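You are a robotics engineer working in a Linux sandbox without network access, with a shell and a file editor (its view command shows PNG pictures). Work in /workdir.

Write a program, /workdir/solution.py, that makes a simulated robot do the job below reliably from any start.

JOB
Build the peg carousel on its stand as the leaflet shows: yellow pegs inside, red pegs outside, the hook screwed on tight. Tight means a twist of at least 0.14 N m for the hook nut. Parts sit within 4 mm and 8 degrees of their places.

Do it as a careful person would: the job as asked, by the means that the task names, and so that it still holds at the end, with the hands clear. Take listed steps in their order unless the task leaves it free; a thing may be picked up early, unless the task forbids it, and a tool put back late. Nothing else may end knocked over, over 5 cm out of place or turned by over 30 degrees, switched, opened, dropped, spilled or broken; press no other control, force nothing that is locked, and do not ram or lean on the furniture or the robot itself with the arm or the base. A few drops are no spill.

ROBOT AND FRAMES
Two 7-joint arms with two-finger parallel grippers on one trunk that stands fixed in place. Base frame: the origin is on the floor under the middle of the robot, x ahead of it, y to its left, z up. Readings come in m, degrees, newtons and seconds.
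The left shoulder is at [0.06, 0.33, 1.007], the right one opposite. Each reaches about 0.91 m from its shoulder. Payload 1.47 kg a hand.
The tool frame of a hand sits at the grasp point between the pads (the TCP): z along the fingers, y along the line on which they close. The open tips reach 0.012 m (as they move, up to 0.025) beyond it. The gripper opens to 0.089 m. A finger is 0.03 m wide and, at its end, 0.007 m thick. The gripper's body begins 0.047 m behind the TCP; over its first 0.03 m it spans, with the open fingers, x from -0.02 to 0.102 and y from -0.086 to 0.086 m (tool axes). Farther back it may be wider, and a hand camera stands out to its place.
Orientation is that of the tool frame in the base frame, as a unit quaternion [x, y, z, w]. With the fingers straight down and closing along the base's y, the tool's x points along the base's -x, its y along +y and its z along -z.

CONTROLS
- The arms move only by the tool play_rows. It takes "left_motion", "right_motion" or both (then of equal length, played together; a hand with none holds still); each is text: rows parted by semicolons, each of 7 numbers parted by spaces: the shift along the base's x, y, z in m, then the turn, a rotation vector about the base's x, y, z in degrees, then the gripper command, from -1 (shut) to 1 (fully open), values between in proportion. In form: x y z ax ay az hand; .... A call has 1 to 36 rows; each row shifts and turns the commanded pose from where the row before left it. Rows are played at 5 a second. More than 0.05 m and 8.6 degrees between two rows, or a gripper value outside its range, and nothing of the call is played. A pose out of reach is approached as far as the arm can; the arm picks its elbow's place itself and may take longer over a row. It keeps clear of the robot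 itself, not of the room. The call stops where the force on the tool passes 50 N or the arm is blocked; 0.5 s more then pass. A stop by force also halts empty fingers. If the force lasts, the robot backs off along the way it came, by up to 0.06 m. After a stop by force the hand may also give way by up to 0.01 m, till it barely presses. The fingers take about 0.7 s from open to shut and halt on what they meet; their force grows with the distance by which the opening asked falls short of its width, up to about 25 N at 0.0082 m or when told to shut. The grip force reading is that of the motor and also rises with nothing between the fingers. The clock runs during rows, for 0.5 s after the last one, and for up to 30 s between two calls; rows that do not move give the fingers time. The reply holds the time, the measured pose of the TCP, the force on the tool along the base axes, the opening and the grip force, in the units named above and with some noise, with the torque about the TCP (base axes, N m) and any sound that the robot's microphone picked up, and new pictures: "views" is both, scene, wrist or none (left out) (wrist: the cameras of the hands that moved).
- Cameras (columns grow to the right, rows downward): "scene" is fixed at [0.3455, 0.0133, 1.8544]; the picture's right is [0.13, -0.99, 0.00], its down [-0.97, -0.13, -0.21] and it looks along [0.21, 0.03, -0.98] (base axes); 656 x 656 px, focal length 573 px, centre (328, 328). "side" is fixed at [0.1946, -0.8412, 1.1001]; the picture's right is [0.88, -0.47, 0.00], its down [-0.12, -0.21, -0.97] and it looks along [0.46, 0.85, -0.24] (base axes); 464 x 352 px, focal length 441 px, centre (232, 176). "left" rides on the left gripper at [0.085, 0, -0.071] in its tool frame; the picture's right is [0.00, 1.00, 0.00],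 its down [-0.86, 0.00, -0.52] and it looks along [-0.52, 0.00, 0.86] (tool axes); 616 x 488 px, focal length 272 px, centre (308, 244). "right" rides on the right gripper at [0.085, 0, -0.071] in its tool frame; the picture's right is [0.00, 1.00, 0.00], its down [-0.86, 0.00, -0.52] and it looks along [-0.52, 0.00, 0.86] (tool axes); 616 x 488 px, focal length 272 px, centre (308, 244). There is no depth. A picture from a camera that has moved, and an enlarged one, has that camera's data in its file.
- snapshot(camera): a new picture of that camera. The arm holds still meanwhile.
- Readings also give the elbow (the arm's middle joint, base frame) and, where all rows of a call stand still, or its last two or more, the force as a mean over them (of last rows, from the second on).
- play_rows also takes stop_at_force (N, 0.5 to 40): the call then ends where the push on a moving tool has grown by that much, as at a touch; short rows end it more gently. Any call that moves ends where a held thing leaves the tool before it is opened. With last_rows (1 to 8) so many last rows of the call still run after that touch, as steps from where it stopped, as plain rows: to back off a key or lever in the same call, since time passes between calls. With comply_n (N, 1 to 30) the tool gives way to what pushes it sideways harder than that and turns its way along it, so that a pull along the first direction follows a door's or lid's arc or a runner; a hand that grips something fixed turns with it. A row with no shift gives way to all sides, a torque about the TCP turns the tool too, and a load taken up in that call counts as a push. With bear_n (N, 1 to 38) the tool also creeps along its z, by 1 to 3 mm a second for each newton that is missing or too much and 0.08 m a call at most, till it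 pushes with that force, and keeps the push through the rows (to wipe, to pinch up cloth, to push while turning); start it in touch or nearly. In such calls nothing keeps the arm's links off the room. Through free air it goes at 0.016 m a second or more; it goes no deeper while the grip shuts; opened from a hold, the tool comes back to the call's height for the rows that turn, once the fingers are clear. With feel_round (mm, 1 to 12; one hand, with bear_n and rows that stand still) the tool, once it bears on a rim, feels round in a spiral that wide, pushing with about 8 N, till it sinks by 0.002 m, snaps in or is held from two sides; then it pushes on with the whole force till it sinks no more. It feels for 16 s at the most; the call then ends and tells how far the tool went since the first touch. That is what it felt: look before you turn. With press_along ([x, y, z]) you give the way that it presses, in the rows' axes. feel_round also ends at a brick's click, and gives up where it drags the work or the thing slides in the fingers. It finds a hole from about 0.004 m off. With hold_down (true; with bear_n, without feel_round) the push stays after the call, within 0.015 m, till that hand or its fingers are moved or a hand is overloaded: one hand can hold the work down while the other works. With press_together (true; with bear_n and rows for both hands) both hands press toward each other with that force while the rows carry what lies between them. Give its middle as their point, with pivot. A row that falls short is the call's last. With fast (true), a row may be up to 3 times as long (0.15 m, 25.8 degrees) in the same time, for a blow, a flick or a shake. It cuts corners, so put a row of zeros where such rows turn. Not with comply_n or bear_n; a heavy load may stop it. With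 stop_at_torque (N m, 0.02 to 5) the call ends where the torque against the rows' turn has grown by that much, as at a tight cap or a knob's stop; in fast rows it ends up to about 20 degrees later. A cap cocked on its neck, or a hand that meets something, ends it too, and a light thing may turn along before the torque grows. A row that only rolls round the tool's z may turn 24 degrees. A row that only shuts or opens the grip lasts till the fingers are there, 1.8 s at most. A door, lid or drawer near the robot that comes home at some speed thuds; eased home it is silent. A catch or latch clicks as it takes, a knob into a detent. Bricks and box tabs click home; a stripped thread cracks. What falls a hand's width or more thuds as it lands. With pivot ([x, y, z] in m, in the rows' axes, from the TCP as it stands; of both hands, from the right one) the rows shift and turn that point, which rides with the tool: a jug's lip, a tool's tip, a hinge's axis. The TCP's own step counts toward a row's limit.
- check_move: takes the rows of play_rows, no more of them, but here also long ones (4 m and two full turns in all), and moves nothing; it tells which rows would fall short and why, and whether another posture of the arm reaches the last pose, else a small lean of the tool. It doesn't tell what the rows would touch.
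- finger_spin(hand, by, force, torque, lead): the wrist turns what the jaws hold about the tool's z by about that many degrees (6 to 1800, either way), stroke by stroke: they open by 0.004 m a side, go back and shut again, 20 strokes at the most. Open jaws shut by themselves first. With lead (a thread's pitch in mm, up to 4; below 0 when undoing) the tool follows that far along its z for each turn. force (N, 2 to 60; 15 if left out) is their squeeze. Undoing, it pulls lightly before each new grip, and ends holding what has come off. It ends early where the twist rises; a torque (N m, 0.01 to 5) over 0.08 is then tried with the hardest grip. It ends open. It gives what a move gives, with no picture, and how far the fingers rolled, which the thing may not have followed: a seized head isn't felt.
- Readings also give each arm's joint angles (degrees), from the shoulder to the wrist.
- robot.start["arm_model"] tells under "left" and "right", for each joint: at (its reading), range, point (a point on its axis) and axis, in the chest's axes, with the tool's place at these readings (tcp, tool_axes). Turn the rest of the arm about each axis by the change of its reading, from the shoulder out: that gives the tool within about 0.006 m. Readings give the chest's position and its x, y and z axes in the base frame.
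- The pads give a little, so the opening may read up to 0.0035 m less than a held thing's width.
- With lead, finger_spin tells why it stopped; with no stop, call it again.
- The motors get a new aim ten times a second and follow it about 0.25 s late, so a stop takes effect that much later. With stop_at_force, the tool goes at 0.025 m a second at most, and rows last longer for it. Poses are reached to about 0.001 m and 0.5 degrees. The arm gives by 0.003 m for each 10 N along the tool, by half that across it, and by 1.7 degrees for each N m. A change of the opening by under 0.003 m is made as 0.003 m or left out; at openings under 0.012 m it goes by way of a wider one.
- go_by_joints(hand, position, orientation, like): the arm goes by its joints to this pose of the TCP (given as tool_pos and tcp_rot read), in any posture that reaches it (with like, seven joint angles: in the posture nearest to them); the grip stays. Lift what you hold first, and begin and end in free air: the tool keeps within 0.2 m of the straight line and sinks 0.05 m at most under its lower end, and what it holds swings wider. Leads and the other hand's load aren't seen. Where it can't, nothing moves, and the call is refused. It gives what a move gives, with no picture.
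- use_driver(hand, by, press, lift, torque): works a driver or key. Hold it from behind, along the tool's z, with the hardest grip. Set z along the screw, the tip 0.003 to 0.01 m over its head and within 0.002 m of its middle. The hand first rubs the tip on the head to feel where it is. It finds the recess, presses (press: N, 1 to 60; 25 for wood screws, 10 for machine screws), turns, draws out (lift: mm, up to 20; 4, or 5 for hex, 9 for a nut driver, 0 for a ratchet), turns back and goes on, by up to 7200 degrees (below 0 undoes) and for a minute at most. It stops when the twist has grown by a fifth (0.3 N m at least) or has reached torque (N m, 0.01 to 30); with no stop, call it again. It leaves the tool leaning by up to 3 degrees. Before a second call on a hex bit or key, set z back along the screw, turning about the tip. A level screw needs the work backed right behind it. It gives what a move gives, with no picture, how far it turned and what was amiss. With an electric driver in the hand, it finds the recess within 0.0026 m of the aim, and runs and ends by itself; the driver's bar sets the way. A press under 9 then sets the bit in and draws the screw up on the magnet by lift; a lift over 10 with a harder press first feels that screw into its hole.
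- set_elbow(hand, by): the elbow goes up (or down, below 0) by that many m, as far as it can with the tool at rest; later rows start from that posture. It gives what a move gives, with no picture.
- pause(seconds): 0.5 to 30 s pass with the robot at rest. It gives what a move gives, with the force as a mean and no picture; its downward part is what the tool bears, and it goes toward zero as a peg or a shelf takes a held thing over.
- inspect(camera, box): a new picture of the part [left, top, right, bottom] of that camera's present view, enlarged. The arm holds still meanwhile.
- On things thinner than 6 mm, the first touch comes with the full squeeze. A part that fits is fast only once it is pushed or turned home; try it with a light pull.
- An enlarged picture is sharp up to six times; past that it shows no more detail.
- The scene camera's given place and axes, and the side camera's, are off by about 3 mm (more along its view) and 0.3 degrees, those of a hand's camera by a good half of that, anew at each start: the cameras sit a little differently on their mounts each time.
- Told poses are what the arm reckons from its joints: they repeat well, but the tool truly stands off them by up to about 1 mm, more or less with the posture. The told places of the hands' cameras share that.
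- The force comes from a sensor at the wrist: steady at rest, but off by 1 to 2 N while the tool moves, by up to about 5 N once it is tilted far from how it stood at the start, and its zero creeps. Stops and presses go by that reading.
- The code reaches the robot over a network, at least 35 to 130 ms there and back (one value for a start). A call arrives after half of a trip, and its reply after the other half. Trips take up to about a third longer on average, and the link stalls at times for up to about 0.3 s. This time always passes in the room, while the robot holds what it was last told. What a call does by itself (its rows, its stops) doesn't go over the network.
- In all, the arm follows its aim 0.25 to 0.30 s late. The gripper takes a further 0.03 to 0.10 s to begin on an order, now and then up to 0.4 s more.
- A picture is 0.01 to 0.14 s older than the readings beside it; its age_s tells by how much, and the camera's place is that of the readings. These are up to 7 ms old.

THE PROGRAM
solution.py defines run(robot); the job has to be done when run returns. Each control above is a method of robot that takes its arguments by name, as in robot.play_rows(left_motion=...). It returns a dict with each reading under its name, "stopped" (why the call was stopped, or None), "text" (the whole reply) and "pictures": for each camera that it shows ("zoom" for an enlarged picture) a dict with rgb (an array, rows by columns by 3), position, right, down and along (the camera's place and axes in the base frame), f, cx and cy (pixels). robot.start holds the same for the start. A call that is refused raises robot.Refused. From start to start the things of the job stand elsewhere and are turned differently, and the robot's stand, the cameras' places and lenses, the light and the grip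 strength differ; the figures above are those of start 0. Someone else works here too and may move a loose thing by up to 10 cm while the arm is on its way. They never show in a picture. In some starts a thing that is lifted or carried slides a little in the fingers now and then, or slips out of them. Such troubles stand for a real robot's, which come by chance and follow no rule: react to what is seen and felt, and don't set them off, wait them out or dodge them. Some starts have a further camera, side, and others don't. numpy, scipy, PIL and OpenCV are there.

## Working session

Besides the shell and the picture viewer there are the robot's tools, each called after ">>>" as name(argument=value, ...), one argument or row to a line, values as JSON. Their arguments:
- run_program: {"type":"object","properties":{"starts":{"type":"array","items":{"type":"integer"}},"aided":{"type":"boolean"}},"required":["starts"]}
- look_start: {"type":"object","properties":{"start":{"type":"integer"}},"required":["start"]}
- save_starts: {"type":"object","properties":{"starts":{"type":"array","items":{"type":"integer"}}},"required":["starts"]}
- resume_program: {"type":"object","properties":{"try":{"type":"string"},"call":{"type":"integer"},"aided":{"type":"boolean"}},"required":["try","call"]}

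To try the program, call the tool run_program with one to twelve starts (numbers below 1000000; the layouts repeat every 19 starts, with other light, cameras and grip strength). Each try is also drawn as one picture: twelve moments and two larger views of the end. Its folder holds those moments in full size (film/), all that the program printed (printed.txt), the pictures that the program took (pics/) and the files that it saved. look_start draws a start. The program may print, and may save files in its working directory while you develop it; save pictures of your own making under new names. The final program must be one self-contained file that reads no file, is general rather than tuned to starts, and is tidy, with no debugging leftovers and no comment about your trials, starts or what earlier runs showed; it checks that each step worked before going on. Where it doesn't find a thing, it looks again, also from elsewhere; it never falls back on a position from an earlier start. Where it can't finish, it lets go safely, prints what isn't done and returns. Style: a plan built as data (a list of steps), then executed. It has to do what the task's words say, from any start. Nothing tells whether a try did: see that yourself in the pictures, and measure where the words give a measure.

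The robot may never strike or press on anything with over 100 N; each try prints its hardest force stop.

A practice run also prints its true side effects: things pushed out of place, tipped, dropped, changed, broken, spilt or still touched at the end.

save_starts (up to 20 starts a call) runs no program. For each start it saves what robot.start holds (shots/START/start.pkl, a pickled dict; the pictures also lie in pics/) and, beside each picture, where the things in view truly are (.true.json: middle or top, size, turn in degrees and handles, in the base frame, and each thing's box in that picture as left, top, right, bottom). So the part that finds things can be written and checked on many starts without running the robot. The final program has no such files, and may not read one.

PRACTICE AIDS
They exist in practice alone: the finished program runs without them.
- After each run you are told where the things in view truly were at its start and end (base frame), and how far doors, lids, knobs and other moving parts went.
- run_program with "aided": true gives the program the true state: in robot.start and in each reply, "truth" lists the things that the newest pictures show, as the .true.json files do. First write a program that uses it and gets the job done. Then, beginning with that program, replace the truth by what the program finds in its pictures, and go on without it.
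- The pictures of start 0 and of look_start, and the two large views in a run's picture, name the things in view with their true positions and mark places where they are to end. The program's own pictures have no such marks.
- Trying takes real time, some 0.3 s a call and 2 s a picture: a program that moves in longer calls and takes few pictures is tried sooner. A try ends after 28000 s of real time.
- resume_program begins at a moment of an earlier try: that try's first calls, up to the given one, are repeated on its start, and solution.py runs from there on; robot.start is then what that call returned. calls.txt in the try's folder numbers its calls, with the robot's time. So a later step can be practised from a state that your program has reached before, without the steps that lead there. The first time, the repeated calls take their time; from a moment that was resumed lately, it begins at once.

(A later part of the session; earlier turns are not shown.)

```bash
cd /workdir && cat src/30_kinematics.py src/10_shapes.py | grep -v '^$' && cat dev/hook.py dev/common.py dev/diag.sh
```

```text
# ---------------------------------------------------------------- the robot's arms
def about(axis, angle, vector):
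    """Vectors turned about axes that are square to them; all three may be arrays."""
    return vector * np.cos(angle)[..., None] + np.cross(axis, vector) * np.sin(angle)[..., None]
class Chain:
    """One arm's kinematics, with its joint axes as they lie when all readings are zero."""
    SWIVELS = np.radians([5, 20, -10, 35, -25, 50])
    def __init__(self, model, chest):
        self.points, self.axes = np.array(model["point"]), units(np.array(model["axis"]))
        links = self.links(-np.array(model["at"]))
        self.tool = chest @ links[-1] @ pose(np.array(model["tool_axes"]).T, model["tcp"])
        self.points = np.array([carry(chest @ T, p) for T, p in zip(links, self.points)])
        self.axes = np.array([(chest @ T)[:3, :3] @ a for T, a in zip(links, self.axes)])
        self.sense = np.sign(self.axes.sum(1))
        self.shoulder, self.elbow, self.wrist = self.points[[0, 3, 4]]
        self.range = np.array(model["range"])
        at = self.points / MM
        limbs = ((1, at[0], at[2], 85), (2, at[2], at[3], 80), (3, at[3], at[4], 100), (5, at[4], at[6] - 97 * UP, 70))
        self.limbs = [(link, Shape([np.vstack([a + ball(radius, 45), b + ball(radius, 45)])], 12)) for link, a, b, radius in limbs]
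    def links(self, joints):
        """How each link is moved away from where it lies with all readings zero."""
        T, moves = np.eye(4), []
        for point, axis, angle in zip(self.points, self.axes, np.radians(joints)):
            R = spin(axis * angle)
            T = T @ pose(R, point - R @ point)
            moves.append(T)
        return moves
    def forward(self, joints):
        return self.links(joints)[-1] @ self.tool
    def bodies(self, joints):
        links = self.links(joints)
        return [(shape, links[link]) for link, shape in self.limbs]
    def solve(self, tools, margin=12.0):
        """Elbow-up joint angles for tool poses (n, 4, 4), and how awkward each is (inf: out of reach)."""
        upper, fore, hand = self.elbow - self.shoulder, self.wrist - self.elbow, self.tool[:3, 3] - self.wrist
        a, b = np.linalg.norm(upper), np.linalg.norm(fore)
        slant_a, slant_b = np.arctan2(upper[0], upper[2]), np.arctan2(fore[0], fore[2])
        z, tcp = tools[:, None, :3, 2], tools[:, None, :3, 3]
        swivel = -np.sign(self.shoulder[1]) * self.SWIVELS * np.ones((len(tools), 1))
        y5 = units(np.cross(tcp - hand[2] * z - self.shoulder, z)) * np.ones((len(self.SWIVELS), 1))
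        for _ in range(12):
            before = y5
            line = tcp - hand[0] * np.cross(y5, z) - hand[2] * z - self.shoulder
            fold = np.arccos(np.clip((dot(line, line) - a * a - b * b) / (2 * a * b), -1, 1))
            line = units(line)
            y3 = about(line, swivel, units(np.cross(UP, line)))
            z3 = about(y3, -slant_a - np.arctan2(b * np.sin(fold), a + b * np.cos(fold)), line)
            q4 = fold + slant_a - slant_b
            z4 = about(y3, q4, z3)
            y5 = units(y5 + 2 * units(np.cross(z4, z)))
        flip = np.where(np.cross(y3, z3)[..., 2] > 0, -1, 1)
        q1 = np.arctan2(flip * z3[..., 1], flip * z3[..., 0])
        q2 = flip * np.arccos(np.clip(z3[..., 2], -1, 1))
        y2 = np.stack([-np.sin(q1), np.cos(q1), 0 * q1], -1)
        q3, q5, q6, q7 = (np.arctan2(dot(np.cross(u, v), axis), dot(u, v)) for u, v, axis in (
            (y2, y3, z3), (y3, y5, z4), (z4, z, y5), (y5, -tools[:, None, :3, 1], z)))
        joints = np.degrees(np.stack([q1, q2, q3, q4, q5, q6, q7], -1)) * self.sense
        q4, q5, q6, q7 = np.moveaxis(abs(joints[..., 3:]), -1, 0)
        awkward = (abs(self.SWIVELS - self.SWIVELS[0]) + ramp(q4, 60, 35) + ramp(q4, 140, 160) + ramp(q5, 70, 130)
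                   + 2 * ramp(q6, 40, 12) + ramp(q6, 120, 160) + 1.5 * ramp(q7, 135, 170))
        within = ((joints > self.range[:, 0] + margin) & (joints < self.range[:, 1] - margin)).all(-1)
        within &= (q4 > 34 + margin / 2) & (q4 < 164 - margin / 2) & (joints[..., 5] > 8 + margin / 2)
        awkward[~within | (dot(before, y5) < 0.9998)] = np.inf
        rows, best = np.arange(len(tools)), awkward.argmin(1)
        return joints[rows, best], awkward[rows, best]
# ---------------------------------------------------------------- shapes
class Shape:
    """A union of convex pieces, each given by the points (in mm) that span it."""
    def __init__(self, pieces, spacing=2.0):
        self.hulls = [ConvexHull(np.asarray(points, float) * MM) for points in pieces]
        self.spacing = spacing * MM
        planes = [np.unique(hull.equations.round(7), axis=0) for hull in self.hulls]
        self.rows = [slice(*ends) for ends in itertools.pairwise(np.cumsum([0] + [len(p) for p in planes]))]
        self.planes = np.vstack(planes).astype(np.float32)
        self.corners = np.vstack([hull.points[hull.vertices] for hull in self.hulls])
        self.middle = (self.corners.min(0) + self.corners.max(0)) / 2
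        self.radius = np.linalg.norm(self.corners - self.middle, axis=1).max()
    def distance(self, points):
        """How far each point is outside at the least; negative inside."""
        heights = self.planes[:, :3] @ points.T.astype(np.float32) + self.planes[:, 3:]
        return np.min([heights[rows].max(0) for rows in self.rows], axis=0)
    def first_hit(self, eye, points):
        """Where the ray from the eye through each point (at 1) enters the shape; inf if it misses."""
        rays = points - eye
        hit = np.full(len(points), np.inf)
        middle = self.middle - eye
        near = np.flatnonzero((rays @ middle) ** 2 > (middle @ middle - self.radius ** 2) * dot(rays, rays))
        if len(near):
            slope = self.planes[:, :3] @ rays[near].T.astype(np.float32)
            slope[slope == 0] = 1e-12
            at = -(self.planes[:, :3] @ eye.astype(np.float32) + self.planes[:, 3])[:, None] / slope
            enter, leave = np.where(slope < 0, at, 0), np.where(slope > 0, at, np.inf)
            enter, leave = np.array([(enter[rows].max(0), leave[rows].min(0)) for rows in self.rows]).transpose(1, 0, 2)
            hit[near] = np.where(enter < leave, enter, np.inf).min(0)
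        return hit
    @cached_property
    def edges(self):
        """Samples along the outer edges: point, direction and the normals of both faces."""
        samples = []
        for hull in self.hulls:
            for face, neighbours in enumerate(hull.neighbors):
                for corner, other in enumerate(neighbours):
                    one, two = hull.equations[face, :3], hull.equations[other, :3]
                    if other < face or one @ two > 0.9999:
                        continue
                    a, b = hull.points[np.delete(hull.simplices[face], corner)]
                    count = int(np.linalg.norm(b - a) / self.spacing + 0.63)
                    samples += [(a + (b - a) * (k + 0.5) / count, unit(b - a), one, two) for k in range(count)]
        point, along, one, two = np.array(samples).transpose(1, 0, 2)
        free = np.ones(len(point), bool)
        for face, other in ((one, two), (two, one)):
            inward = face * (face * other).sum(1, keepdims=True) - other
            inward /= np.linalg.norm(inward, axis=1, keepdims=True)
            free &= self.distance(point + 0.05 * MM * face + 0.1 * MM * inward) > 0
        return point[free], along[free], one[free], two[free]
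    @cached_property
    def cloud(self):
        """Points that cover the surface, about one and a half spacings apart."""
        points = []
        for hull in self.hulls:
            for a, b, c in hull.points[hull.simplices]:
                n = int(max(map(np.linalg.norm, (b - a, c - a, c - b))) / self.spacing) + 1
                i, j = np.triu_indices(n + 1)
                points.append(a + np.outer(i, b - a) / n + np.outer(j - i, c - a) / n)
        points = np.vstack(points)
        points = points[self.distance(points) > -0.05 * MM]
        outermost = np.argsort(-np.linalg.norm(points - self.middle, axis=1))
        return thinned(points[outermost], 1.5 * self.spacing)
def thinned(points, cell):
    return points[np.unique(np.floor(points / cell + 0.5), axis=0, return_index=True)[1]]
def box(xs, ys, zs):
    return np.array(list(itertools.product(xs, ys, zs)), float)
def circle(radius, sides, start=0.0, end=360.0):
    angles = np.radians(np.linspace(start, end, sides + 1))
    return radius * np.c_[np.cos(angles), np.sin(angles)]
def ball(radius, step):
    return radius * np.array([turn(a, b)[:, 0] for a in range(0, 360, step) for b in range(-90, 91, step)])
def prism(outline, zs):
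    return np.array([(x, y, z) for x, y in outline for z in zs], float)
def lathe(profile, sides=32):
    return np.vstack([prism(circle(radius, sides)[:-1], [z]) for radius, z in profile])
def arm_shape(bar=6.0, high=12.0, back=7.0, inner=54.0, outer=100.0, hole=(7.9, 5.8), frame=(11.5, 9.5),
              tenon=(6.0, 4.5, 20.0), lead=(1.5, 1.5, 3.0)):
    """Origin where the tenon meets the bar; x along the bar, z up."""
    pieces = [box((-back, inner - hole[0]), (-bar, bar), (0, high)),
              box((inner + hole[0], outer - hole[0]), (-bar, bar), (0, high)),
              np.vstack([box((-tenon[0], tenon[0]), (-tenon[1], tenon[1]), (lead[2] - tenon[2], 1)),
                         box((lead[0] - tenon[0], tenon[0] - lead[0]), (lead[1] - tenon[1], tenon[1] - lead[1]), [-tenon[2]])])]
    corner = np.array(frame) - 2 + circle(2, 2, 0, 90)
    rim = np.vstack([corner * sign for sign in itertools.product((1, -1), repeat=2)])
    for middle, axis, sign in itertools.product((inner, outer), (0, 1), (1, -1)):
        wall = rim.copy()
        wall[:, axis] = sign * np.maximum(rim[:, axis], hole[axis])
        pieces.append(prism(wall + (middle, 0), (0, high)))
    return Shape(pieces)
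def peg_shape(head=(10.0, 8.0, 11.0), radius=2.0, half=4.5, top=7.35, waist=(5.0, 30.0), toe=(5.0, 44.0),
              tip=(3.4, 50.0)):
    """Origin under the head's middle; x along the head's long side, z up."""
    core = box((radius - head[0], head[0] - radius), (radius - head[1], head[1] - radius), (radius, head[2] - radius))
    sections = [box((-w, w), (-half, half), [-z]) for w, z in ((top, -1), waist, toe, tip)]
    return Shape([(core[:, None] + ball(radius, 30)).reshape(-1, 3), np.vstack(sections[:2]), np.vstack(sections[1:])], 1.5)
def hook_shape(disc=(27.0, 12.0), boss=(11.0, 22.0), wire=4.0, stem=35.0, ring=(0.0, 57.0, 19.0), span=(-60.0, 190.5), bevel=1.2):
    """Origin under the disc's middle; z along the stem, x toward the ring's closed side."""
    arc = circle(ring[2], 12, *span) + ring[:2]
    path = np.vstack([(0, boss[1] - 1), (0, stem), arc])
    steps = np.diff(path, axis=0)
    steps /= np.linalg.norm(steps, axis=1, keepdims=True)
    ways = np.vstack([steps[:1], steps[1:] + steps[:-1], steps[-1:]])
    hoops = [[(x - u * way[1], v, z + u * way[0]) for u, v in circle(wire, 12)[:-1]]
             for (x, z), way in zip(path, map(unit, ways))]
    return Shape([lathe([(disc[0] - bevel, 0), (disc[0], bevel), (disc[0], disc[1] - bevel), (disc[0] - bevel, disc[1])]),
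                  lathe([(boss[0], disc[1] - 1), (boss[0], boss[1] - 1), (boss[0] - 1, boss[1])], 16),
                  *[a + b for a, b in zip(hoops, hoops[1:])]], 2.0)
def hub_shape(radius=34.0, at=22.0, slot=(6.4, 4.9), boss=(8.0, 12.0), stud=(4.0, 23.0), deep=69.0):
    """Origin in the middle of the top face; x toward a slot. Its edges are the rims of that face."""
    shape = Shape([lathe([(radius, -35), (radius, 0)], 48), lathe([(boss[0], -1), boss], 16),
                   lathe([(stud[0], 0), stud], 12), lathe([(26, -deep), (26, -30)], 16),
                   lathe([(44, -deep), (44, 9 - deep)], 24)])
    samples = [(radius * turn(a)[:, 0], turn(a)[:, 1], UP, turn(a)[:, 0]) for a in range(0, 360, 3)]
    for place, side, share in itertools.product(range(0, 360, 60), range(4), np.linspace(-0.75, 0.75, 6)):
        out, along = turn(place + 90 * side).T[:2]
        point = at * turn(place)[:, 0] + slot[side % 2] * out + share * slot[1 - side % 2] * along
        samples.append((point, along, UP, -out))
    point, *directions = np.array(samples).transpose(1, 0, 2)
    shape.edges = (point * MM, *directions)
    return shape


# ======== dev only
import pickle as _pk, time as _tm, sys as _sys, os as _os, json as _js, traceback as _tb
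np.set_printoptions(precision=4,suppress=True,linewidth=170)
_LOG=None
def log(*a):
    global _LOG
    if _LOG is None: _LOG=open('diag.txt','w')
    print('[%d %.0f]'%(REC.n,REC.t),*a,file=_LOG,flush=True)
class _Rec:
    def __init__(s,r,start,n):
        s.r=r;s.start=start;s.Refused=r.Refused;s.f=open('log.pk','wb');s.n=n;s.t=0;s.t0=_tm.time();s.w('start',{},start)
    def w(s,name,k,rep):
        rep={a:b for a,b in rep.items() if a!='truth'};s.t=rep.get('t',s.t)
        if name!='start' and 'pictures' in rep: rep['pictures']={c:dict(p,rgb=cv2.imencode('.jpg',p['rgb'],[1,97,cv2.IMWRITE_JPEG_SAMPLING_FACTOR,cv2.IMWRITE_JPEG_SAMPLING_FACTOR_444])[1]) for c,p in rep['pictures'].items()}
        _pk.dump((s.n,name,k,rep,_tm.time()-s.t0),s.f);s.f.flush();s.n+=1
    def __getattr__(s,name):
        def f(**k):
            try: rep=getattr(s.r,name)(**k)
            except s.Refused as e: log('REFUSED',name,e);raise
            s.w(name,k,rep)
            if rep.get('stopped'): log('   stop:',str(rep['stopped'])[:150])
            snd=[l for l in rep.get('text','').split('\n') if 'sound' in l.lower() or 'heard' in l.lower()]
            if snd: log('   sound:',snd)
            return rep
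        return f
def ypr(T): return np.round(Rotation.from_matrix(T[:3,:3]).as_euler('ZYX',degrees=True),1)
def tw(A,B): return (np.r_[(inverse(A)@B)[:3,3]*1e3,np.degrees(Rotation.from_matrix(A[:3,:3].T@B[:3,:3]).as_rotvec())]).round(1)
def show(h): return '%s %s ax%s f%d p%d op%d lean%.0f c%.1f'%(h.hand.name[0],np.round(h.grip.family[0]).astype(int).tolist(),np.argmax(np.abs(h.grip.family[1])),h.grip.family[2],h.grip.family[3],h.opening-h.grip.width,lean(-(h.station.pose@inverse(h.grip.pose))[:3,2]),h.cost)
def _cams(j): return [j.rig.scene]+[h.camera for h in j.hands]
def _pt(p): return p and (p.kind.name,p.pose,p.score)
def save(j,tag):
    if not j.hub.part: return
    _os.makedirs('ck',exist_ok=True)
    _pk.dump(dict(hubpart=j.hub.part.pose,hub=j.bench.hub,mat=j.bench.mat,mounts=[(c.mount.offset,c.mount.grey) for c in _cams(j)],loose=[_pt(p) for p in j.loose],seats=[_pt(s.part) for s in j.seats],home=[s.home for s in j.seats],
        hands=[(h.asked,_pt(h.load),h.grip) for h in j.hands],missed=j.missed,tag=tag,extra={k:v for k,v in vars(j).items() if isinstance(v,(int,float,bool))}),open('ck/%d.pk'%(REC.n-1),'wb'));log('CK',REC.n-1,tag)
def restore(j,c):
    K={k.name:k for k in KINDS};P=lambda t:t and Part(K[t[0]],*t[1:])
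    j.bench=Bench(c['hub'],c['mat']);j.hub.part=Part(HUBS,c.get('hubpart',c['hub']@pose(turn(-4))));j.loose=[P(t) for t in c['loose']];j.missed=c['missed'];vars(j).update(c['extra'])
    for s,t,h in zip(j.seats,c['seats'],c.get('home') or map(bool,c['seats'])): s.part,s.home=P(t),h
    for cam,(o,g) in zip(_cams(j),c['mounts']): cam.mount.offset,cam.mount.grey=o,g
    for h,(a,p,g) in zip(j.hands,c['hands']): h.asked,h.load,h.grip=a,P(p),g
def _wrap(cls,name,before=None,after=None):
    f=getattr(cls,name,None)
    if f is None: return
    def g(s,*a,**k):
        x=before(s,*a) if before else None
        try: r=f(s,*a,**k)
        except Setback as e:
            if not hasattr(e,'seen'): e.seen=1;log('SETBACK in',name,':',e)
            raise
        if after: after(s,x,r,*a)
        return r
    setattr(cls,name,g)
_fit=fit;_FITS=[];_NF=[0]
def fit(*a,**k):
    f=_fit(*a,**k);_FITS[:]=_FITS[-3:]+[(a[0],f,a[4] if len(a)>4 else k.get('others',()))];return f
def shot(tag,n=1):
    _os.makedirs('fits',exist_ok=True);items=_FITS[-n:]
    for v in dict.fromkeys(s.view for _,f,_ in items for s in f.sightings):
        im=v.rgb[...,::-1].astype('u1').copy()
        for shape,f,others in items:
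            for s in f.sightings:
                if s.view is v:
                    w,nn,o=visible_edges(shape,s.pose,v,others,1)
                    for p,k in zip(v.project(w)[0],o): cv2.circle(im,tuple(((p-.5)*16).astype(int)),12,(0,255,0) if k else (255,0,255),-1,cv2.LINE_AA,4)
        cv2.putText(im,'%d %s '%(REC.n-1,tag)+' '.join('%.2f'%f.score for _,f,_ in items),(5,18),0,.6,(255,255,255),2)
        _NF[0]+=1;cv2.imwrite('fits/%04d_%s_%d.jpg'%(REC.n-1,tag,_NF[0]),im);break
def _refit(s,x,r,part,views,*a):
    if len(views)<3: log('   refit',part.kind.name,'%.2f'%part.score,_FITS[-1][1].expected,tw(x,_FITS[-1][1].pose));shot('refit')
def _instrument():
    _wrap(Job,'find_bench',None,lambda s,x,r:(log('bench',s.bench.hub[:3,3],ypr(s.bench.hub),(s.bench.mat-s.bench.hub)[:3,3]),save(s,'bench')))
    _wrap(Job,'survey',None,lambda s,x,r,*a:(log('survey',*[k.name+str(sorted(round(p.score*100) for p in s.loose if p.kind is k)) for k in KINDS]),save(s,'survey')))
    _wrap(Job,'look_around',lambda s,p:log('   look around',p.round(3)))
    _wrap(Job,'plan',lambda s,*a:_tm.time(),lambda s,x,r,*a:log('plan',r and (r.pick.station.target.kind.name,r.pick.station.pose[:3,3].round(3),ypr(r.pick.station.pose).round(),show(r.pick),'->',round(heading((r.place.station.pose-s.bench.hub)[:3,3])),show(r.place),[round(q.cost,1) for q in r.passes]),'%.1fs'%(_tm.time()-x)))
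    _wrap(Job,'park',lambda s,p,*a:log('park',p.kind.name,p.pose[:3,3].round(3)),lambda s,x,r,*a:save(s,'parked %s'%r))
    _wrap(Job,'refit',lambda s,p,*a:p.pose,_refit)
    _wrap(Job,'close_in',None,lambda s,x,r,h,*a:log('   seized %.1f'%(h.reading('opening')*1e3),h.reading('contact_force'),h.reading('grasp_force')))
    _wrap(Job,'pick');_wrap(Job,'go');_wrap(Job,'set_down')
    _wrap(Job,'hand_over',lambda s,*a:log('  pass'),lambda s,x,r,*a:save(s,'passed'))
    _wrap(Job,'measure_load',lambda s,h,v:h.grip,lambda s,x,r,h,v:(log('   in hand %.2f'%h.load.score,(twist_between(x,h.grip)*[1e3,1e3,1e3,57,57,57]).round(1)),shot('hand')))
    _wrap(Job,'line_up',lambda s,h,seat,twin,*a:seat.pose@twin,lambda s,x,r,h,*a:(log('   lined up %.2f'%_FITS[-1][1].score,tw(x,r),'left',tw(r,h.load.pose)),shot('line',2)))
    _wrap(Job,'lower',lambda s,h,*a:h.reading('contact_force'),lambda s,x,r,h,*a:log('   lowered, left %.1f'%(r*1e3),(h.reading('contact_force')-x).round(1),h.reading('torque')))
    _wrap(Job,'set_in',None,lambda s,x,r,*a:save(s,'set in'))
    _wrap(Job,'put_away',lambda s,*a:log('put away'));_wrap(Job,'free',lambda s,*a:log('free'));_wrap(Job,'fill');_wrap(Job,'settle',None,lambda s,x,r,*a:AIDED and log('   TRUE',truth(s)));_wrap(Job,'hang',None,lambda s,x,r,*a:AIDED and log('   TRUE',r,truth(s)));_wrap(Job,'press',None,lambda s,x,r,*a:log('   pressed to %.1f'%(r*1e3)))
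    for n in ('tighten','level','look_over'): _wrap(Job,n,lambda s,*a,n=n:log(n),lambda s,x,r,*a,n=n:save(s,n))
def truth(j):
    t=j.rig.call('snapshot',camera='scene').get('truth') or []
    if sum('arm' in x['name'] and x['centre'][2]>.8 for x in t)<3: return None
    hub=j.bench.hub[:3,3];P=np.array([x['centre'] for x in t if 'arm' in x['name'] and x['centre'][2]>.785])
    c=np.linalg.lstsq(np.c_[P[:,:2]-hub[:2],np.ones(len(P))],P[:,2],rcond=None)[0]
    out=[]
    for x in t:
        if 'peg' in x['name'] and x['centre'][2]>.79:
            p=np.array(x['centre']);out.append(round((p[2]+.0195-.016-np.r_[p[:2]-hub[:2],1]@c)*1e3,1))
    return 'tilt %.1f z %.1f n%d'%(np.degrees(np.hypot(*c[:2])),(c[2]-.815)*1e3,len(P)),'gap',out
_run=run;_NAMES={f:n for c in (Site,Job) for n,f in vars(c).items() if callable(f)}
def run(robot):
    global REC,AIDED
    AIDED='truth' in robot.start
    _instrument();PLAN[:]=[(a,getattr(Job,_NAMES[f]),*b) for a,f,*b in PLAN];start,n=robot.start,0
    if _os.path.exists('/workdir/dev/resume.json'):
        d,n=_js.load(open('/workdir/dev/resume.json'));first=_pk.load(open('/workdir/runs/%s/log.pk'%d,'rb'))[3]
        start={**first,**{k:v for k,v in robot.start.items() if k!='pictures'}};c=_pk.load(open('/workdir/runs/%s/ck/%d.pk'%(d,n),'rb'));init=Job.__init__
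        def again(s,r): init(s,r);restore(s,c)
        Job.__init__=again
    REC=_Rec(robot,start,n)
    try: _run(REC)
    except Exception: log(_tb.format_exc());raise
    finally: print('real %.0f s, cpu %.0f s, calls %d'%(_tm.time()-REC.t0,_tm.process_time(),REC.n))
import sys,glob,json,pickle,os,time
for _f in sorted(glob.glob('/workdir/src/*.py')): exec(compile(open(_f).read(),_f,'exec'))
sys.path.insert(0,'/workdir/dev')
from mont import montage
np.set_printoptions(precision=4,suppress=True,linewidth=170)
def picture(f):
    j=json.load(open(f[:-4]+'.json'));j['rgb']=cv2.imread(f)[...,::-1].copy();return j
def draw(view,items,sc=1,im=None):
    im=cv2.resize(view.rgb[...,::-1].astype('u1'),None,fx=sc,fy=sc,interpolation=cv2.INTER_CUBIC) if im is None else im
    for shape,T,*rest in items:
        w,n,o=visible_edges(shape,T,view,rest[0] if rest else (),1)
        for p,k in zip(view.project(w)[0],o): cv2.circle(im,tuple(((p*sc-.5)*16).astype(int)),12,(0,255,0) if k else (255,0,255),-1,cv2.LINE_AA,4)
    return im
def ypr(T): return np.round(Rotation.from_matrix(T[:3,:3]).as_euler('ZYX',degrees=True),2)
def readlog(d):
    L=[];f=open(d+'/log.pk','rb')
    while True:
        try: L.append(pickle.load(f))
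        except EOFError: return L
class Fake:
    class Refused(Exception): pass
    def __init__(s,start): s.start=start
def decode(p): return dict(p,rgb=cv2.imdecode(p['rgb'],1))
def load_views(d,lo=0,hi=10**9):
    L=readlog(d);rig=Rig(Fake(L[0][3]));V=[]
    for n,name,k,rep,t in L[1:]:
        if n>hi: break
        rig.readings.update(rep)
        if name=='inspect' and n>=lo:
            cam=rig.scene if k['camera']=='scene' else rig.hands[k['camera']].camera
            v=View(decode(rep['pictures']['zoom']),cam.mount,rig.blockers(cam.name));v.cam=cam.name;v.n=n;v.zoom=v.f/cam.first['f'];V.append(v)
    return rig,V
_h=open('/workdir/dev/hook.py').read()
exec(_h[_h.index('def tw('):_h.index('def save(')]+_h[_h.index('def restore('):_h.index('def _wrap(')])
def job_at(run,n):
    d=glob.glob('/workdir/runs/'+run+'*')[0];L=readlog(d);j=Job(Fake(L[0][3]))
    for m,name,k,rep,t in L[1:]:
        if m<=n: j.rig.readings.update(rep)
    c=max(int(os.path.basename(f)[:-3]) for f in glob.glob(d+'/ck/*') if int(os.path.basename(f)[:-3])<=n)
    restore(j,pickle.load(open(d+'/ck/%d.pk'%c,'rb')));return j
class Replay:
    """returns the logged replies in order, whatever is asked"""
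    class Refused(Exception): pass
    def __init__(s,run,first=1):
        s.L=readlog(glob.glob('/workdir/runs/'+run)[0]);s.start=s.L[0][3];s.k=first
    def __getattr__(s,name):
        def f(**k):
            while s.L[s.k][1]!=name and name in('inspect',) or name=='inspect' and s.L[s.k][2]['camera']!=k['camera']: s.k+=1
            if s.L[s.k][1]!=name: return {'stopped':None}
            rep=dict(s.L[s.k][3]);s.k+=1
            if 'pictures' in rep: rep['pictures']={c:decode(p) for c,p in rep['pictures'].items()}
            return rep
        return f
def log(*a): pass
def shot(*a): pass
_FITS=[]
def mm(T): return (twist_between(np.eye(4),T)*[1e3,1e3,1e3,57.3,57.3,57.3]).round(2)
#!/bin/bash
# diag.sh run [tail]
cat /workdir/runs/$1/diag.txt | grep -v '^  File\|^    \|\] CK \|\] bench\|\] level$\| far ' | sed 's/np.float64//g; s/array//g; s/stopped in row/row/; s/the force on the tool changed by as much as was asked.*/force/' | cut -c1-170 | tail -${2:-3000}
```

```bash
cd /workdir && cat src/20_vision.py src/60_bench.py | grep -v '^$'
```

```text
# ---------------------------------------------------------------- pictures
def ramp(value, low, high):
    return np.clip((value - low) / (high - low), 0, 1)
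COLOURS = {
    "blue": lambda warm, cool, level: ramp(cool - warm, 0.2, 0.38),
    "red": lambda warm, cool, level: ramp(warm + 0.8 * cool, 0.18, 0.42),
    "yellow": lambda warm, cool, level: ramp(-cool - 1.3 * abs(warm), 0.12, 0.34) * ramp(level, -1.3, -0.9),
    "mat": lambda warm, cool, level: ramp(np.hypot(warm, cool), 0.17, 0.1),
    "white": lambda warm, cool, level: (ramp(warm + cool + 0.1 * np.maximum(level, 0), 0.04, 0.1) * ramp(level, -0.9, -0.6)
                                        * ramp(abs(warm - cool), 0.31, 0.21) * ramp(warm + cool, 0.3, 0.22)),
    "bench": lambda warm, cool, level: np.maximum(ramp(np.hypot(warm, cool) + np.maximum(warm + cool, 0), 0.14, 0.1),
                                                  ramp(warm - cool, 0.33, 0.39) * ramp(abs(warm + 0.8 * cool), 0.25, 0.15)),
    "glare": lambda warm, cool, level: ramp(level, 0.3, 0.5) * ramp(warm - cool, 0.3, 0.2),
    "light": lambda warm, cool, level: ramp(level + cool - np.percentile(level + cool, 97), -1.0, 0.0),
    "black": lambda warm, cool, level: ramp(level, -0.3, -0.65),
}
def sample(image, pixels):
    """The image's values at pixel places given as a grid (..., ..., 2)."""
    places = (pixels - 0.5).astype(np.float32)
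    return cv2.remap(image, places, None, cv2.INTER_LINEAR, borderMode=cv2.BORDER_REPLICATE).astype(np.float32)
@dataclass(eq=False)
class Mount:
    """How a camera truly sits relative to its told pose, how far a view may still be off, and the offset's prior."""
    offset: np.ndarray
    doubt: float
    prior: np.ndarray = None
    grey: np.ndarray = field(default_factory=lambda: np.float32([100, 96, 77]))
class View:
    """One picture with its camera; blockers are the robot's own bodies as (shape, pose)."""
    def __init__(self, picture, mount, blockers=()):
        self.mount, self.blockers = mount, blockers
        axes = np.column_stack([picture["right"], picture["down"], picture["along"]])
        self.told = pose(Rotation.from_matrix(axes).as_matrix(), picture["position"])
        self.f, self.centre = picture["f"], np.array([picture["cx"], picture["cy"]])
        self.rgb = cv2.GaussianBlur(picture["rgb"].astype(np.uint8), (0, 0), 0.7)
        self.size = np.array(self.rgb.shape[1::-1])
        self.maps = {}
    @property
    def pose(self):
        return self.told @ self.mount.offset
    @property
    def eye(self):
        return self.pose[:3, 3]
    def project(self, points):
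        local = within(self.pose, points)
        depth = np.maximum(local[..., 2], 1e-3)
        return self.centre + self.f * local[..., :2] / depth[..., None], depth
    def rays(self, pixels):
        flat = (pixels - self.centre) / self.f
        return np.concatenate([flat, np.ones_like(flat[..., :1])], -1) @ self.pose[:3, :3].T
    def at_height(self, pixels, z):
        rays = self.rays(pixels)
        return self.eye + rays * (z - self.eye[2]) / np.minimum(rays[..., 2:], -1e-6)
    def covers(self, middle, radius):
        """Whether a ball may reach into the picture."""
        pixel, depth = self.project(middle)
        return depth > 0.03 and (abs(pixel - self.size / 2) < self.size / 2 + radius * self.f / depth).all()
    def shows(self, points, others=(), border=3):
        """Which points lie in the picture, hidden neither by the robot nor by the other bodies."""
        pixels, depth = self.project(points)
        seen = (depth > 0.03) & (pixels > border).all(1) & (pixels < self.size - border).all(1)
        if seen.any():
            eye, sights = self.eye, points[seen] - self.eye
            ray = sights.mean(0)
            spread = np.sqrt(dot(sights - ray, sights - ray).max())
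            for shape, T in (*self.blockers, *others):
                middle = T[:3, :3] @ shape.middle + T[:3, 3] - eye
                aside = middle - ray * min(max(middle @ ray / (ray @ ray), 0), 1)
                if aside @ aside < (shape.radius + spread) ** 2:
                    seen[seen] = shape.first_hit(within(T, eye), within(T, points[seen])) > 0.997
        return seen
    def paint(self, mask, body, value, margin):
        """Fills the body's outline, widened by a margin in metres, into a mask."""
        shape, T = body
        for hull in shape.hulls:
            pixels, depth = self.project(carry(T, hull.points[hull.vertices]))
            if depth.min() > 0.03:
                outline = cv2.convexHull(pixels.astype(np.int32))
                cv2.fillConvexPoly(mask, outline, value)
                cv2.polylines(mask, [outline], True, value, 1 + int(2 * margin * self.f / depth.min()))
    def colour(self, name):
        """A map from 0 to 255 of how much each pixel has the named colour, judged against the mat's."""
        if name not in self.maps:
            red, green, blue = np.moveaxis(np.log(self.rgb / self.mount.grey + 0.075), -1, 0)
            self.maps[name] = (255 * COLOURS[name](red - green, blue - green, green)).astype(np.uint8)
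        return self.maps[name]
    def balance(self, points):
        """Takes the mat's colour, as this view has it at these points, for the camera's grey."""
        seen = self.shows(points)
        if seen.sum() > 20:
            self.mount.grey, self.maps = np.median(sample(self.rgb, self.project(points[seen])[0][None])[0], axis=0), {}
# ---------------------------------------------------------------- fitting a shape to pictures
@dataclass
class Sighting:
    """A thing's pose as one view has it: information matrix and the share of its outline that matches."""
    view: View
    pose: np.ndarray
    information: np.ndarray = field(default_factory=lambda: np.zeros((6, 6)))
    matched: int = 0
    expected: int = 0
def visible_edges(shape, T, view, others, stride):
    """The edge samples in sight: their points, outward picture normals and which are on the outline."""
    point, along, one, two = (a[::stride] for a in shape.edges)
    eye = within(T, view.eye)
    sight = eye - point
    sight /= np.linalg.norm(sight, axis=1, keepdims=True)
    facing = np.array([(one * sight).sum(1), (two * sight).sum(1)])
    rim = facing.prod(0) < 0
    keep = (rim | (facing.min(0) > 0.2) & ((one * two).sum(1) < 0.5)) & (abs((along * sight).sum(1)) < 0.97)
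    point, along, one, two, sight, rim = (a[keep] for a in (point, along, one, two, sight, rim))
    out = np.cross(along, sight)
    out *= np.sign((out * (two + one * rim[:, None])).sum(1, keepdims=True) + 1e-9)
    out /= np.linalg.norm(out, axis=1, keepdims=True)
    beside = shape.first_hit(eye, point + 0.1 * MM * (one + two))
    outline = np.isinf(shape.first_hit(eye, point + 1.0 * MM * out)) & np.isinf(beside) & rim
    world = carry(T, point)
    keep = beside > 0.999
    keep[keep] = view.shows(world[keep], others)
    pixels = view.project(world[keep])[0]
    tangent = view.project(carry(T, point + MM * along)[keep])[0] - pixels
    normal = tangent[:, ::-1] * (1, -1) / np.linalg.norm(tangent, axis=1, keepdims=True)
    normal *= np.sign(((view.project(carry(T, point + MM * out)[keep])[0] - pixels) * normal).sum(1, keepdims=True))
    return world[keep], normal, outline[keep]
def nearest_peak(strength, offsets, width, least):
    """Per row, the offset of the peak that is strongest once weighted toward zero; NaN for none."""
    middle = strength[:, 1:-1]
    peaks = (middle >= strength[:, :-2]) & (middle > strength[:, 2:]) & (middle > least)
    worth = np.where(peaks, middle * np.exp(-0.5 * (offsets[1:-1] / width) ** 2), -1)
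    rows, best = np.arange(len(strength)), worth.argmax(1) + 1
    before, top, after = (strength[rows, best + k] for k in (-1, 0, 1))
    between = 0.5 * (before - after) / np.minimum(before - 2 * top + after, -1e-9)
    return np.where(peaks.any(1), offsets[best] + between * (offsets[1] - offsets[0]), np.nan)
def edge_offsets(view, colour, pixels, normal, reach):
    """Pixels from each sample to the picture's edge: where a colour ends or, with no colour, any edge."""
    offsets = np.linspace(-reach, reach, 2 * int(np.clip(1.5 * reach, 6, 24)) + 1)
    gap = max(1.0, offsets[1] - offsets[0]) * (1.2 if colour else 0.7)
    places = pixels[:, None] + offsets[:, None] * normal[:, None]
    image = view.colour(colour) if colour else view.rgb
    step = sample(image, places - gap * normal[:, None]) - sample(image, places + gap * normal[:, None])
    if colour:
        return nearest_peak(step, offsets, 0.7 * reach, 64)
    return nearest_peak(np.linalg.norm(step, axis=2), offsets, 0.6 * reach, 7.0)
def measure(shape, colour, sighting, others, reach, stride=1):
    """Updates a sighting's information from the edges within reach (m); returns the pull on its pose.
    With no reach the final, fine search is made, which takes the creases too.
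    """
    view, T = sighting.view, sighting.pose
    world, normal, outline = visible_edges(shape, T, view, others, stride)
    sighting.information, sighting.matched, sighting.expected = np.zeros((6, 6)), 0, 0
    if len(world) < 8:
        return np.zeros(6)
    pixels, depth = view.project(world)
    scale = view.f / np.median(depth)
    if colour == "light":
        outline[:] = True
    span = max(3.0, (reach or 0.6 * MM) * scale)
    offset = edge_offsets(view, colour if reach else None, pixels, normal, span)
    if reach:
        offset[~outline] = np.nan
    close = abs(offset) < max(1.2, 0.35 * MM * scale)
    if not reach and colour != "light":
        close &= sample(view.colour(colour), (pixels - 0.7 * span * normal)[None])[0] > 100
    sighting.matched, sighting.expected = int((close & outline).sum()), int(outline.sum())
    found = np.isfinite(offset)
    if found.sum() < 8:
        return np.zeros(6)
    offset, world, normal, pixels, depth = (a[found] for a in (offset, world, normal, pixels, depth))
    pull = np.c_[normal * view.f, -((pixels - view.centre) * normal).sum(1)] / depth[:, None] @ view.pose[:3, :3].T
    slope = np.c_[pull, np.cross(world - T[:3, 3], pull)]
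    noise = np.hypot(1.5, 0.3 * MM * scale)
    weight = stride / noise ** 2 / (1 + (offset / (0.3 * span)) ** 2) ** 2
    sighting.information = slope.T @ (slope * weight[:, None])
    return slope.T @ (weight * offset)
@dataclass(eq=False)
class Fit:
    pose: np.ndarray
    sightings: list
    @property
    def expected(self):
        return sum(s.expected for s in self.sightings)
    @property
    def score(self):
        """The share of the outline in sight that the pictures bear out."""
        return sum(s.matched for s in self.sightings) / (self.expected + 5)
    @property
    def merit(self):
        """For choosing among fits on the same views: matched outline less a share of the unmatched."""
        return (self.score - 0.35) * self.expected
def fit(shape, colour, T, views, others=(), reaches=(4, 3, 2, 1, 0, 0, 0), prior=None, stride=1, doubt=None, guess=None):
    """Refines pose T on the views; each may be off by its mount's doubt and begin at its own guess. Reaches are in mm."""
    first, prior = T, stiffness(0.02, 30) if prior is None else prior
    middle = carry(T, shape.middle)
    sightings = [Sighting(view, guess(view) if guess else T) for view in views if view.covers(middle, shape.radius)]
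    others = [(other, at) for other, at in others
              if np.linalg.norm(carry(at, other.middle) - middle) < other.radius + shape.radius + 0.1]
    for reach in reaches:
        damping = stiffness(0.01, 12)
        total, pull, ties = prior + damping, prior @ twist_between(T, first), []
        for s in sightings:
            own = measure(shape, colour, s, others, reach * MM, stride) + s.information @ twist_between(T, s.pose)
            slack = doubt or s.view.mount.doubt
            tie = stiffness(slack, 200 * slack)
            give = np.linalg.inv(s.information + tie)
            total = total + tie - tie @ give @ tie
            pull = pull + tie @ give @ own
            ties.append((give @ own, give @ tie))
        step = np.linalg.solve(total, pull)
        for s, (own, follow) in zip(sightings, ties):
            s.pose = nudged(T, own + follow @ step)
        T = nudged(T, step)
    return Fit(T, sightings)
def calibrate(fits, marks):
    """Finds the cameras' mounts, and with them the things' poses, that make all the sightings agree best.
    Marks are points whose place is known, as (view, place, place where the view has it).
    """
    mounts = list(dict.fromkeys(s.view.mount for f in fits for s in f.sightings))
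    size = 6 * (len(mounts) + len(fits))
    cell = {item: slice(6 * k, 6 * k + 6) for k, item in enumerate(mounts + fits)}
    total, pull = np.eye(size), np.zeros(size)
    for mount in mounts:
        total[cell[mount], cell[mount]] += mount.prior
        pull[cell[mount]] -= mount.prior @ twist_between(np.eye(4), mount.offset)
    for view, place, seen in marks:
        slope = -twist_map(view.pose, place)[:3] / (0.3 * MM)
        total[cell[view.mount], cell[view.mount]] += slope.T @ slope
        pull[cell[view.mount]] += slope.T @ (seen - place) / (0.3 * MM)
    for f in fits:
        for s in f.sightings:
            slope = np.zeros((6, size))
            slope[:, cell[f]], slope[:, cell[s.view.mount]] = np.eye(6), -twist_map(s.view.pose, f.pose[:3, 3])
            tie = stiffness(0.5 * MM, 0.2)
            weight = tie - tie @ np.linalg.solve(s.information + tie, tie)
            total += slope.T @ weight @ slope
            pull += slope.T @ weight @ twist_between(f.pose, s.pose)
    step = np.linalg.solve(total, pull)
    for mount in mounts:
        mount.offset = mount.offset @ nudged(np.eye(4), step[cell[mount]])
    for f in fits:
        f.pose = nudged(f.pose, step[cell[f]])
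def from_above(view, colour, middle, half, cell):
    """The colour map as seen from straight above, on the level of the middle, and the place of each cell."""
    xs, ys = (np.arange(-h, h, cell) + m for h, m in zip(half, middle))
    places = np.stack(np.broadcast_arrays(xs[:, None], ys, middle[2]), -1)
    return sample(view.colour(colour), view.project(places)[0]), places
def spot(covers, colour, view, middle, half, yaws, cell=2 * MM):
    """Searches the level of the middle for a flat pattern, given as a test of points; returns pose and likeness."""
    covers, extent = covers
    chart, places = from_above(view, colour, middle, np.add(half, extent), cell)
    chart += 50 * (np.indices(chart.shape).sum(0) % 2)  # a fine chequer keeps blank stretches from matching
    steps = [np.arange(-round(e / cell), round(e / cell) + 1) * cell for e in extent]
    grid = np.stack(np.broadcast_arrays(steps[0][:, None], steps[1], 0), -1)
    best = (-1, None)
    for yaw in yaws:
        pattern = covers(grid.reshape(-1, 3) @ turn(yaw)).reshape(grid.shape[:2]).astype(np.float32)
        likeness = cv2.matchTemplate(chart, cv2.GaussianBlur(pattern, (0, 0), 0.7), cv2.TM_CCOEFF_NORMED)
        at = np.unravel_index(likeness.argmax(), likeness.shape)
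        if likeness[at] > best[0]:
            best = likeness[at], pose(turn(yaw), places[at] - grid[0, 0])
    return best[1], best[0]
# ---------------------------------------------------------------- the work place
SURE = 0.6
def way(azimuth, elevation):
    return turn(azimuth, -elevation)[:, 0]
def side_of(name):
    return 1 if name == "left" else -1
class Bench:
    """What stands fixed: the hub on its stand, and the mat with the racks on it and the leaflet behind it."""
    def __init__(self, hub, mat):
        self.hub, self.mat = hub, mat
        self.bodies = [(HUB, hub), (RACKS, mat), (MAT, mat), (LEAFLET, mat)]
    def grid(self, xs, ys, zs=(0,)):
        """Points given in mm from the middle of the mat's top."""
        return carry(self.mat, box(xs, ys, zs) * MM)
    def ground(self, points):
        on_mat = (abs(within(self.mat, points)[:, :2]) < MAT_HALF + MM).all(1)
        return self.mat[2, 3] - MAT_THICK * ~on_mat
    def by_leaflet(self, points):
        """Which points are at the leaflet or behind it."""
        x, y, z = np.moveaxis(within(self.mat, points), -1, 0)
        return (x > 0.172 + 0.45 * z) & (abs(y) < 0.215)
    def over_table(self, points):
        x, y, _ = np.moveaxis(within(self.mat, points), -1, 0)
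        return (x > TABLE[0, 0]) & (x < TABLE[-1, 0]) & (abs(y) < TABLE[-1, 1])
    def clutter(self, bodies=(), lift=0.0):
        """The bench with further bodies on it; with a lift, also the layer in which loose parts may stand."""
        return Clutter(self.bodies + list(bodies), lambda points: self.ground(points) + lift)
def pad_mark(view):
    """Where the open finger pads are, and where a hand camera's view has them."""
    tool, blockers, view.blockers = view.told @ inverse(HAND_CAMERA), view.blockers, ()
    seen = fit(PADS, "black", tool, [view], reaches=(5, 4, 3, 2, 2, 1, 0, 0), prior=stiffness(0.01, 0.05), doubt=1e-5)
    view.blockers = blockers
    return view, tool[:3, 3], seen.pose[:3, 3]
def measured_bench(rough, hub_views, mat_views, pad_views):
    """The bench as all the views have it, once the cameras' mounts are made to agree on it."""
    level, hub, mat = stiffness(0.03, (0.03, 0.03, 10)), rough.hub, rough.mat
    def own_guess(view):
        return spot(HUB_FACE, "light", view, hub[:3, 3], (0.025, 0.025), heading(hub[:, 0]) + np.arange(-4, 5, 2), MM)[0]
    hub_fit = fit(HUB, "light", hub, hub_views, (), (3, 2, 1, 0, 0), level, doubt=8 * MM, guess=own_guess)
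    hub_fit.sightings = [s for s in hub_fit.sightings if s.matched > SURE * s.expected]
    if len({s.view.mount for s in hub_fit.sightings}) < 3:
        raise Setback("the cameras do not agree on the hub")
    calibrate([hub_fit], map(pad_mark, pad_views))
    for reaches, doubt in (((14, 10, 7, 5, 3, 2, 1, 0, 0), 4 * MM), ((2, 1, 0, 0), None)):
        hub_fit = fit(HUB, "light", hub_fit.pose, [s.view for s in hub_fit.sightings], (), (2, 1, 0, 0), level, doubt=doubt)
        mat = pose(mat[:3, :3], (*mat[:2, 3], hub_fit.pose[2, 3] - HUB_HEIGHT))
        mat_fit = fit(MAT, "mat", mat, mat_views, (), reaches, level, stride=2, doubt=doubt)
        mat_fit.sightings = [s for s in mat_fit.sightings if s.matched > 0.4 * s.expected]
        calibrate([hub_fit, mat_fit], map(pad_mark, pad_views))
        hub, mat = hub_fit.pose, mat_fit.pose
    if min(hub_fit.score, mat_fit.score) < SURE:
        raise Setback("the hub and the mat do not look as they should")
    return Bench(pose(turn(heading(hub[:, 0])), hub[:3, 3]), pose(turn(heading(mat[:, 0])), (*mat[:2, 3], hub[2, 3] - HUB_HEIGHT)))
```

```bash
cd /workdir && cat src/64_survey.py | grep -v '^$'; ls dev | tr '\n' ' '; ls shots | tr '\n' ' '; ls runs | tail -12 | tr '\n' ' '; df -h /workdir | tail -1
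```

```text
# ---------------------------------------------------------------- finding the loose parts
CELL = 2 * MM
SPACE = np.array([(-0.225, -0.525, -0.008), (0.33, 0.525, 0.125)])
TRIAL_TURNS = np.array([turn(yaw) @ R for yaw in (0, 30, 60) for R in Rotation.create_group("O").as_matrix()])
class Chart:
    """One view's masks for one kind: pixels of its colour, those not yet explained, and those that are background."""
    def __init__(self, view, kind, bench):
        def mask(*names):
            return cv2.dilate(np.any([view.colour(name) > 127 for name in names], axis=0).astype(np.uint8), disc)
        size = 2 * int(1.0 * MM * view.f / (view.eye[2] - bench.mat[2, 3])) + 1
        disc = cv2.getStructuringElement(cv2.MORPH_ELLIPSE, (size, size))
        self.view, self.coloured = view, mask(kind.colour)
        self.fresh = self.coloured.copy()
        if kind.colour == "white":
            pixels = np.indices(view.size[::-1] // 4)[::-1].transpose(1, 2, 0) * 4 + 2.0
            table = bench.over_table(view.at_height(pixels, bench.mat[2, 3] - MAT_THICK)).astype(np.uint8)
            self.coloured = cv2.morphologyEx(self.coloured, cv2.MORPH_OPEN, np.ones((size + 2, size + 2)))
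            self.fresh = self.coloured & cv2.resize(table, self.coloured.shape[::-1], interpolation=cv2.INTER_NEAREST)
            self.background = cv2.erode((view.colour("bench") > 127).astype(np.uint8), disc) & ~mask("white")
        else:
            self.background = 1 - mask("blue", "yellow", "red", "glare")
    def tells(self, mask, points, known):
        """Which points this view shows, sharply enough, on the pixels of the mask."""
        pixels, depth = self.view.project(points)
        column, row = np.clip(pixels, 0, self.view.size - 1).astype(int).T
        hit = (mask[row, column] > 0) & (depth < 2 * MM * self.view.f)
        hit[hit] = self.view.shows(points[hit], known)
        return hit
def carve(charts, bench, known):
    """The points over the table that two views have in the colour and none shows as background."""
    origin = bench.mat @ pose(None, SPACE[0])
    nx, ny, nz = ((SPACE[1] - SPACE[0]) / CELL).astype(int)
    votes = np.zeros((nz, nx, ny), np.uint8)
    for chart in charts:
        view = chart.view
        lens = np.array([[view.f, 0, view.centre[0] - 0.5], [0, view.f, view.centre[1] - 0.5], [0, 0, 1]])
        x, y, z, at = (lens @ (inverse(view.pose) @ origin)[:3]).T
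        for level in range(nz if chart.fresh.any() else 0):
            warp = np.column_stack([y * CELL, x * CELL, at + z * CELL * level])
            votes[level] += cv2.warpPerspective(chart.coloured, warp, (ny, nx), flags=cv2.INTER_NEAREST | cv2.WARP_INVERSE_MAP)
    points = carry(origin, np.argwhere(votes >= 2)[:, [1, 2, 0]] * CELL)
    points = points[(points[:, 2] > bench.ground(points)) & ~bench.by_leaflet(points)]
    for chart in charts:
        points = points[~chart.tells(chart.background, points, known)]
    return outside(points, known, 0)
def unexplained(points, charts, known):
    """The points that two views show on coloured pixels which no known thing accounts for."""
    return points[sum(chart.tells(chart.fresh, points, known).astype(int) for chart in charts) >= 2]
def outside(points, bodies, by):
    """The points that are farther than this from all the bodies."""
    for shape, T in bodies:
        local = within(T, points)
        near = np.linalg.norm(local - shape.middle, axis=1) < shape.radius + by
        near[near] = shape.distance(local[near]) < by
        points = points[~near]
    return points
def lumps(points, least):
    """The connected groups of at least so many points, the largest first."""
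    if len(points) < least:
        return []
    cells = tuple(((points - points.min(0)) / (2 * CELL)).astype(int).T)
    filled = np.zeros(np.max(cells, axis=1) + 1, bool)
    filled[cells] = True
    labels = ndimage.label(filled, np.ones((3, 3, 3)))[0][cells]
    sizes = np.bincount(labels)
    return [points[labels == label] for label in np.argsort(-sizes) if sizes[label] >= least]
def guesses(kind, lump, solid, bench, count):
    """Distinct poses, at a lump of the carved solid, at which the kind's shape lies best within that solid."""
    shape = kind.shape
    low, high = lump.min(0) - shape.radius, lump.max(0) + shape.radius
    empty = np.ones(((high - low) / CELL).astype(int) + 2, bool)
    empty[tuple(np.round((solid[((solid > low) & (solid < high)).all(1)] - low) / CELL).astype(int).T)] = False
    away = ndimage.gaussian_filter(ndimage.distance_transform_edt(empty, CELL), 0.6)
    chart = np.stack([away, *np.gradient(away, CELL)], -1).astype(np.float32)
    model = thinned(shape.cloud, shape.radius / 7)
    centre = model.mean(0)
    seeds = [lump[np.linalg.norm(lump - lump.mean(0), axis=1).argmin()]]
    while len(seeds) < 12:
        distance = cKDTree(seeds).query(lump)[0]
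        if distance.max() < 0.6 * shape.radius:
            break
        seeds.append(lump[distance.argmax()])
    R, at = np.tile(TRIAL_TURNS, (len(seeds), 1, 1)), np.repeat(seeds, len(TRIAL_TURNS), axis=0)
    damping = len(model) * 0.02 * np.diag([1, 1, 1] + [0.2 * shape.radius ** 2] * 3)
    for step in range(24):
        arms = (model - centre) @ R.transpose(0, 2, 1)
        index = ((arms + (at - low)[:, None]) / CELL + 0.5).astype(int).transpose(2, 0, 1)
        values = chart.reshape(-1, 4)[np.ravel_multi_index(index, away.shape, mode="clip")]
        cost = np.minimum(values[..., 0], 4 * MM).mean(1)
        slope = np.concatenate([values[..., 1:], np.cross(arms, values[..., 1:])], -1)
        weighted = (slope / np.hypot(1, values[..., :1] / (4 * MM))).transpose(0, 2, 1)
        move = -np.linalg.solve(weighted @ slope + damping, weighted @ values[..., :1])[..., 0]
        R, at = Rotation.from_rotvec(move[:, 3:]).as_matrix() @ R, at + move[:, :3]
        if step in (7, 15, 23):
            best = np.argsort(cost)[:max(100, len(cost) // 2)]
            R, at, cost = R[best], at[best], cost[best]
    probes = shape.middle + np.diag(np.ptp(shape.corners, axis=0)) / 2
    cost[cKDTree(lump).query(at)[0] > 0.25 * shape.radius] = np.inf
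    chosen, twins = [], HALF_TURNS[:1 + (shape is PEG)]
    for T in (pose(r, a - r @ centre) for r, a, c in zip(R, at, cost) if c < min(cost.min() + 0.8 * MM, 2.5 * MM)):
        corners = carry(T, shape.corners)
        alike = (abs(carry(T @ twin, probes) - carry(other, probes)).max() < 4 * MM for other in chosen for twin in twins)
        if len(chosen) < count and (corners[:, 2] > bench.ground(corners) - 6 * MM).all() and not any(alike):
            chosen.append(T)
    return chosen
def best_fit(kind, poses, views, known):
    """The best fit of the kind's shape from several first guesses, if there is any."""
    rough = [fit(kind.shape, kind.colour, T, views, known, (4, 3, 2, 1, 0), stride=3) for T in poses]
    rough.sort(key=lambda f: -f.merit)
    fine = [fit(kind.shape, kind.colour, f.pose, views, known, (2, 1, 0, 0)) for f in rough[:2]]
    return max(fine, key=lambda f: f.merit, default=None)
def overlap(part, bodies):
    """Whether a good share of the part would lie inside the bodies."""
    points = carry(part.pose, part.kind.shape.cloud)
    return len(outside(points, bodies, 0.5 * MM)) < 0.7 * len(points)
def find_parts(kind, views, bench, known):
    """The parts of a kind that the views show besides the known bodies, the surest first."""
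    charts, known, found = [Chart(view, kind, bench) for view in views], list(known), []
    for chart, body in itertools.product(charts, known):
        if body[0] not in (RACKS, MAT):
            chart.view.paint(chart.fresh, body, 0, 2 * MM)
    solid = carve(charts, bench, known)
    waiting = [solid]
    while waiting:
        lump, *others = lumps(unexplained(waiting.pop(), charts, known), 100) or [None]
        waiting += others[::-1]
        best = lump is not None and best_fit(kind, guesses(kind, lump, solid, bench, 8), views, known)
        part = best and Part(kind, best.pose, best.score)
        if part and part.score > 0.35 and not overlap(part, known):
            found.append(part)
            known.append(part.body)
            for chart in charts:
                chart.view.paint(chart.fresh, part.body, 0, 2 * MM)
            solid, rest = outside(solid, [part.body], 1 * MM), outside(lump, [part.body], 2 * MM)
            waiting += [rest] if len(rest) < len(lump) - 50 else []
    return sorted(found, key=lambda part: -part.score)
build.sh col.pkl common.py diag.sh dimfit.py dims0.py dims1.py dims2.py fits.py grid.py hook.py hubs.pkl kin0.py m0.png m1.png mont.py ortho_all.py p0.pkl p1.pkl pick.py sub.py t5.py t6.py t7.py t8.py t9.py t_cal.py t_cal2.py t_cmd.py t_dbg.py t_dbg2.py t_dbg3.py t_hook.py t_hookdim.py t_hub.py t_kin.py t_pair.py t_plan.py t_plan2.py t_star.py x1.py x10.py x11.py x12.py x13.py x2.py x3.py x4.py x5.py x6.py x7.py x8.py x9.py xlib.py xt.py 0 1 10 11 12 13 14 15 16 17 18 2 3 4 5 6 7 8 9 025_start0 026_start0 027_start0 028_start0 029_start0 030_start0 031_start0 032_start0 034_start1 034_start3 034_start4 034_start5 /dev/vda        252G  3.9G   78G   5% /
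```

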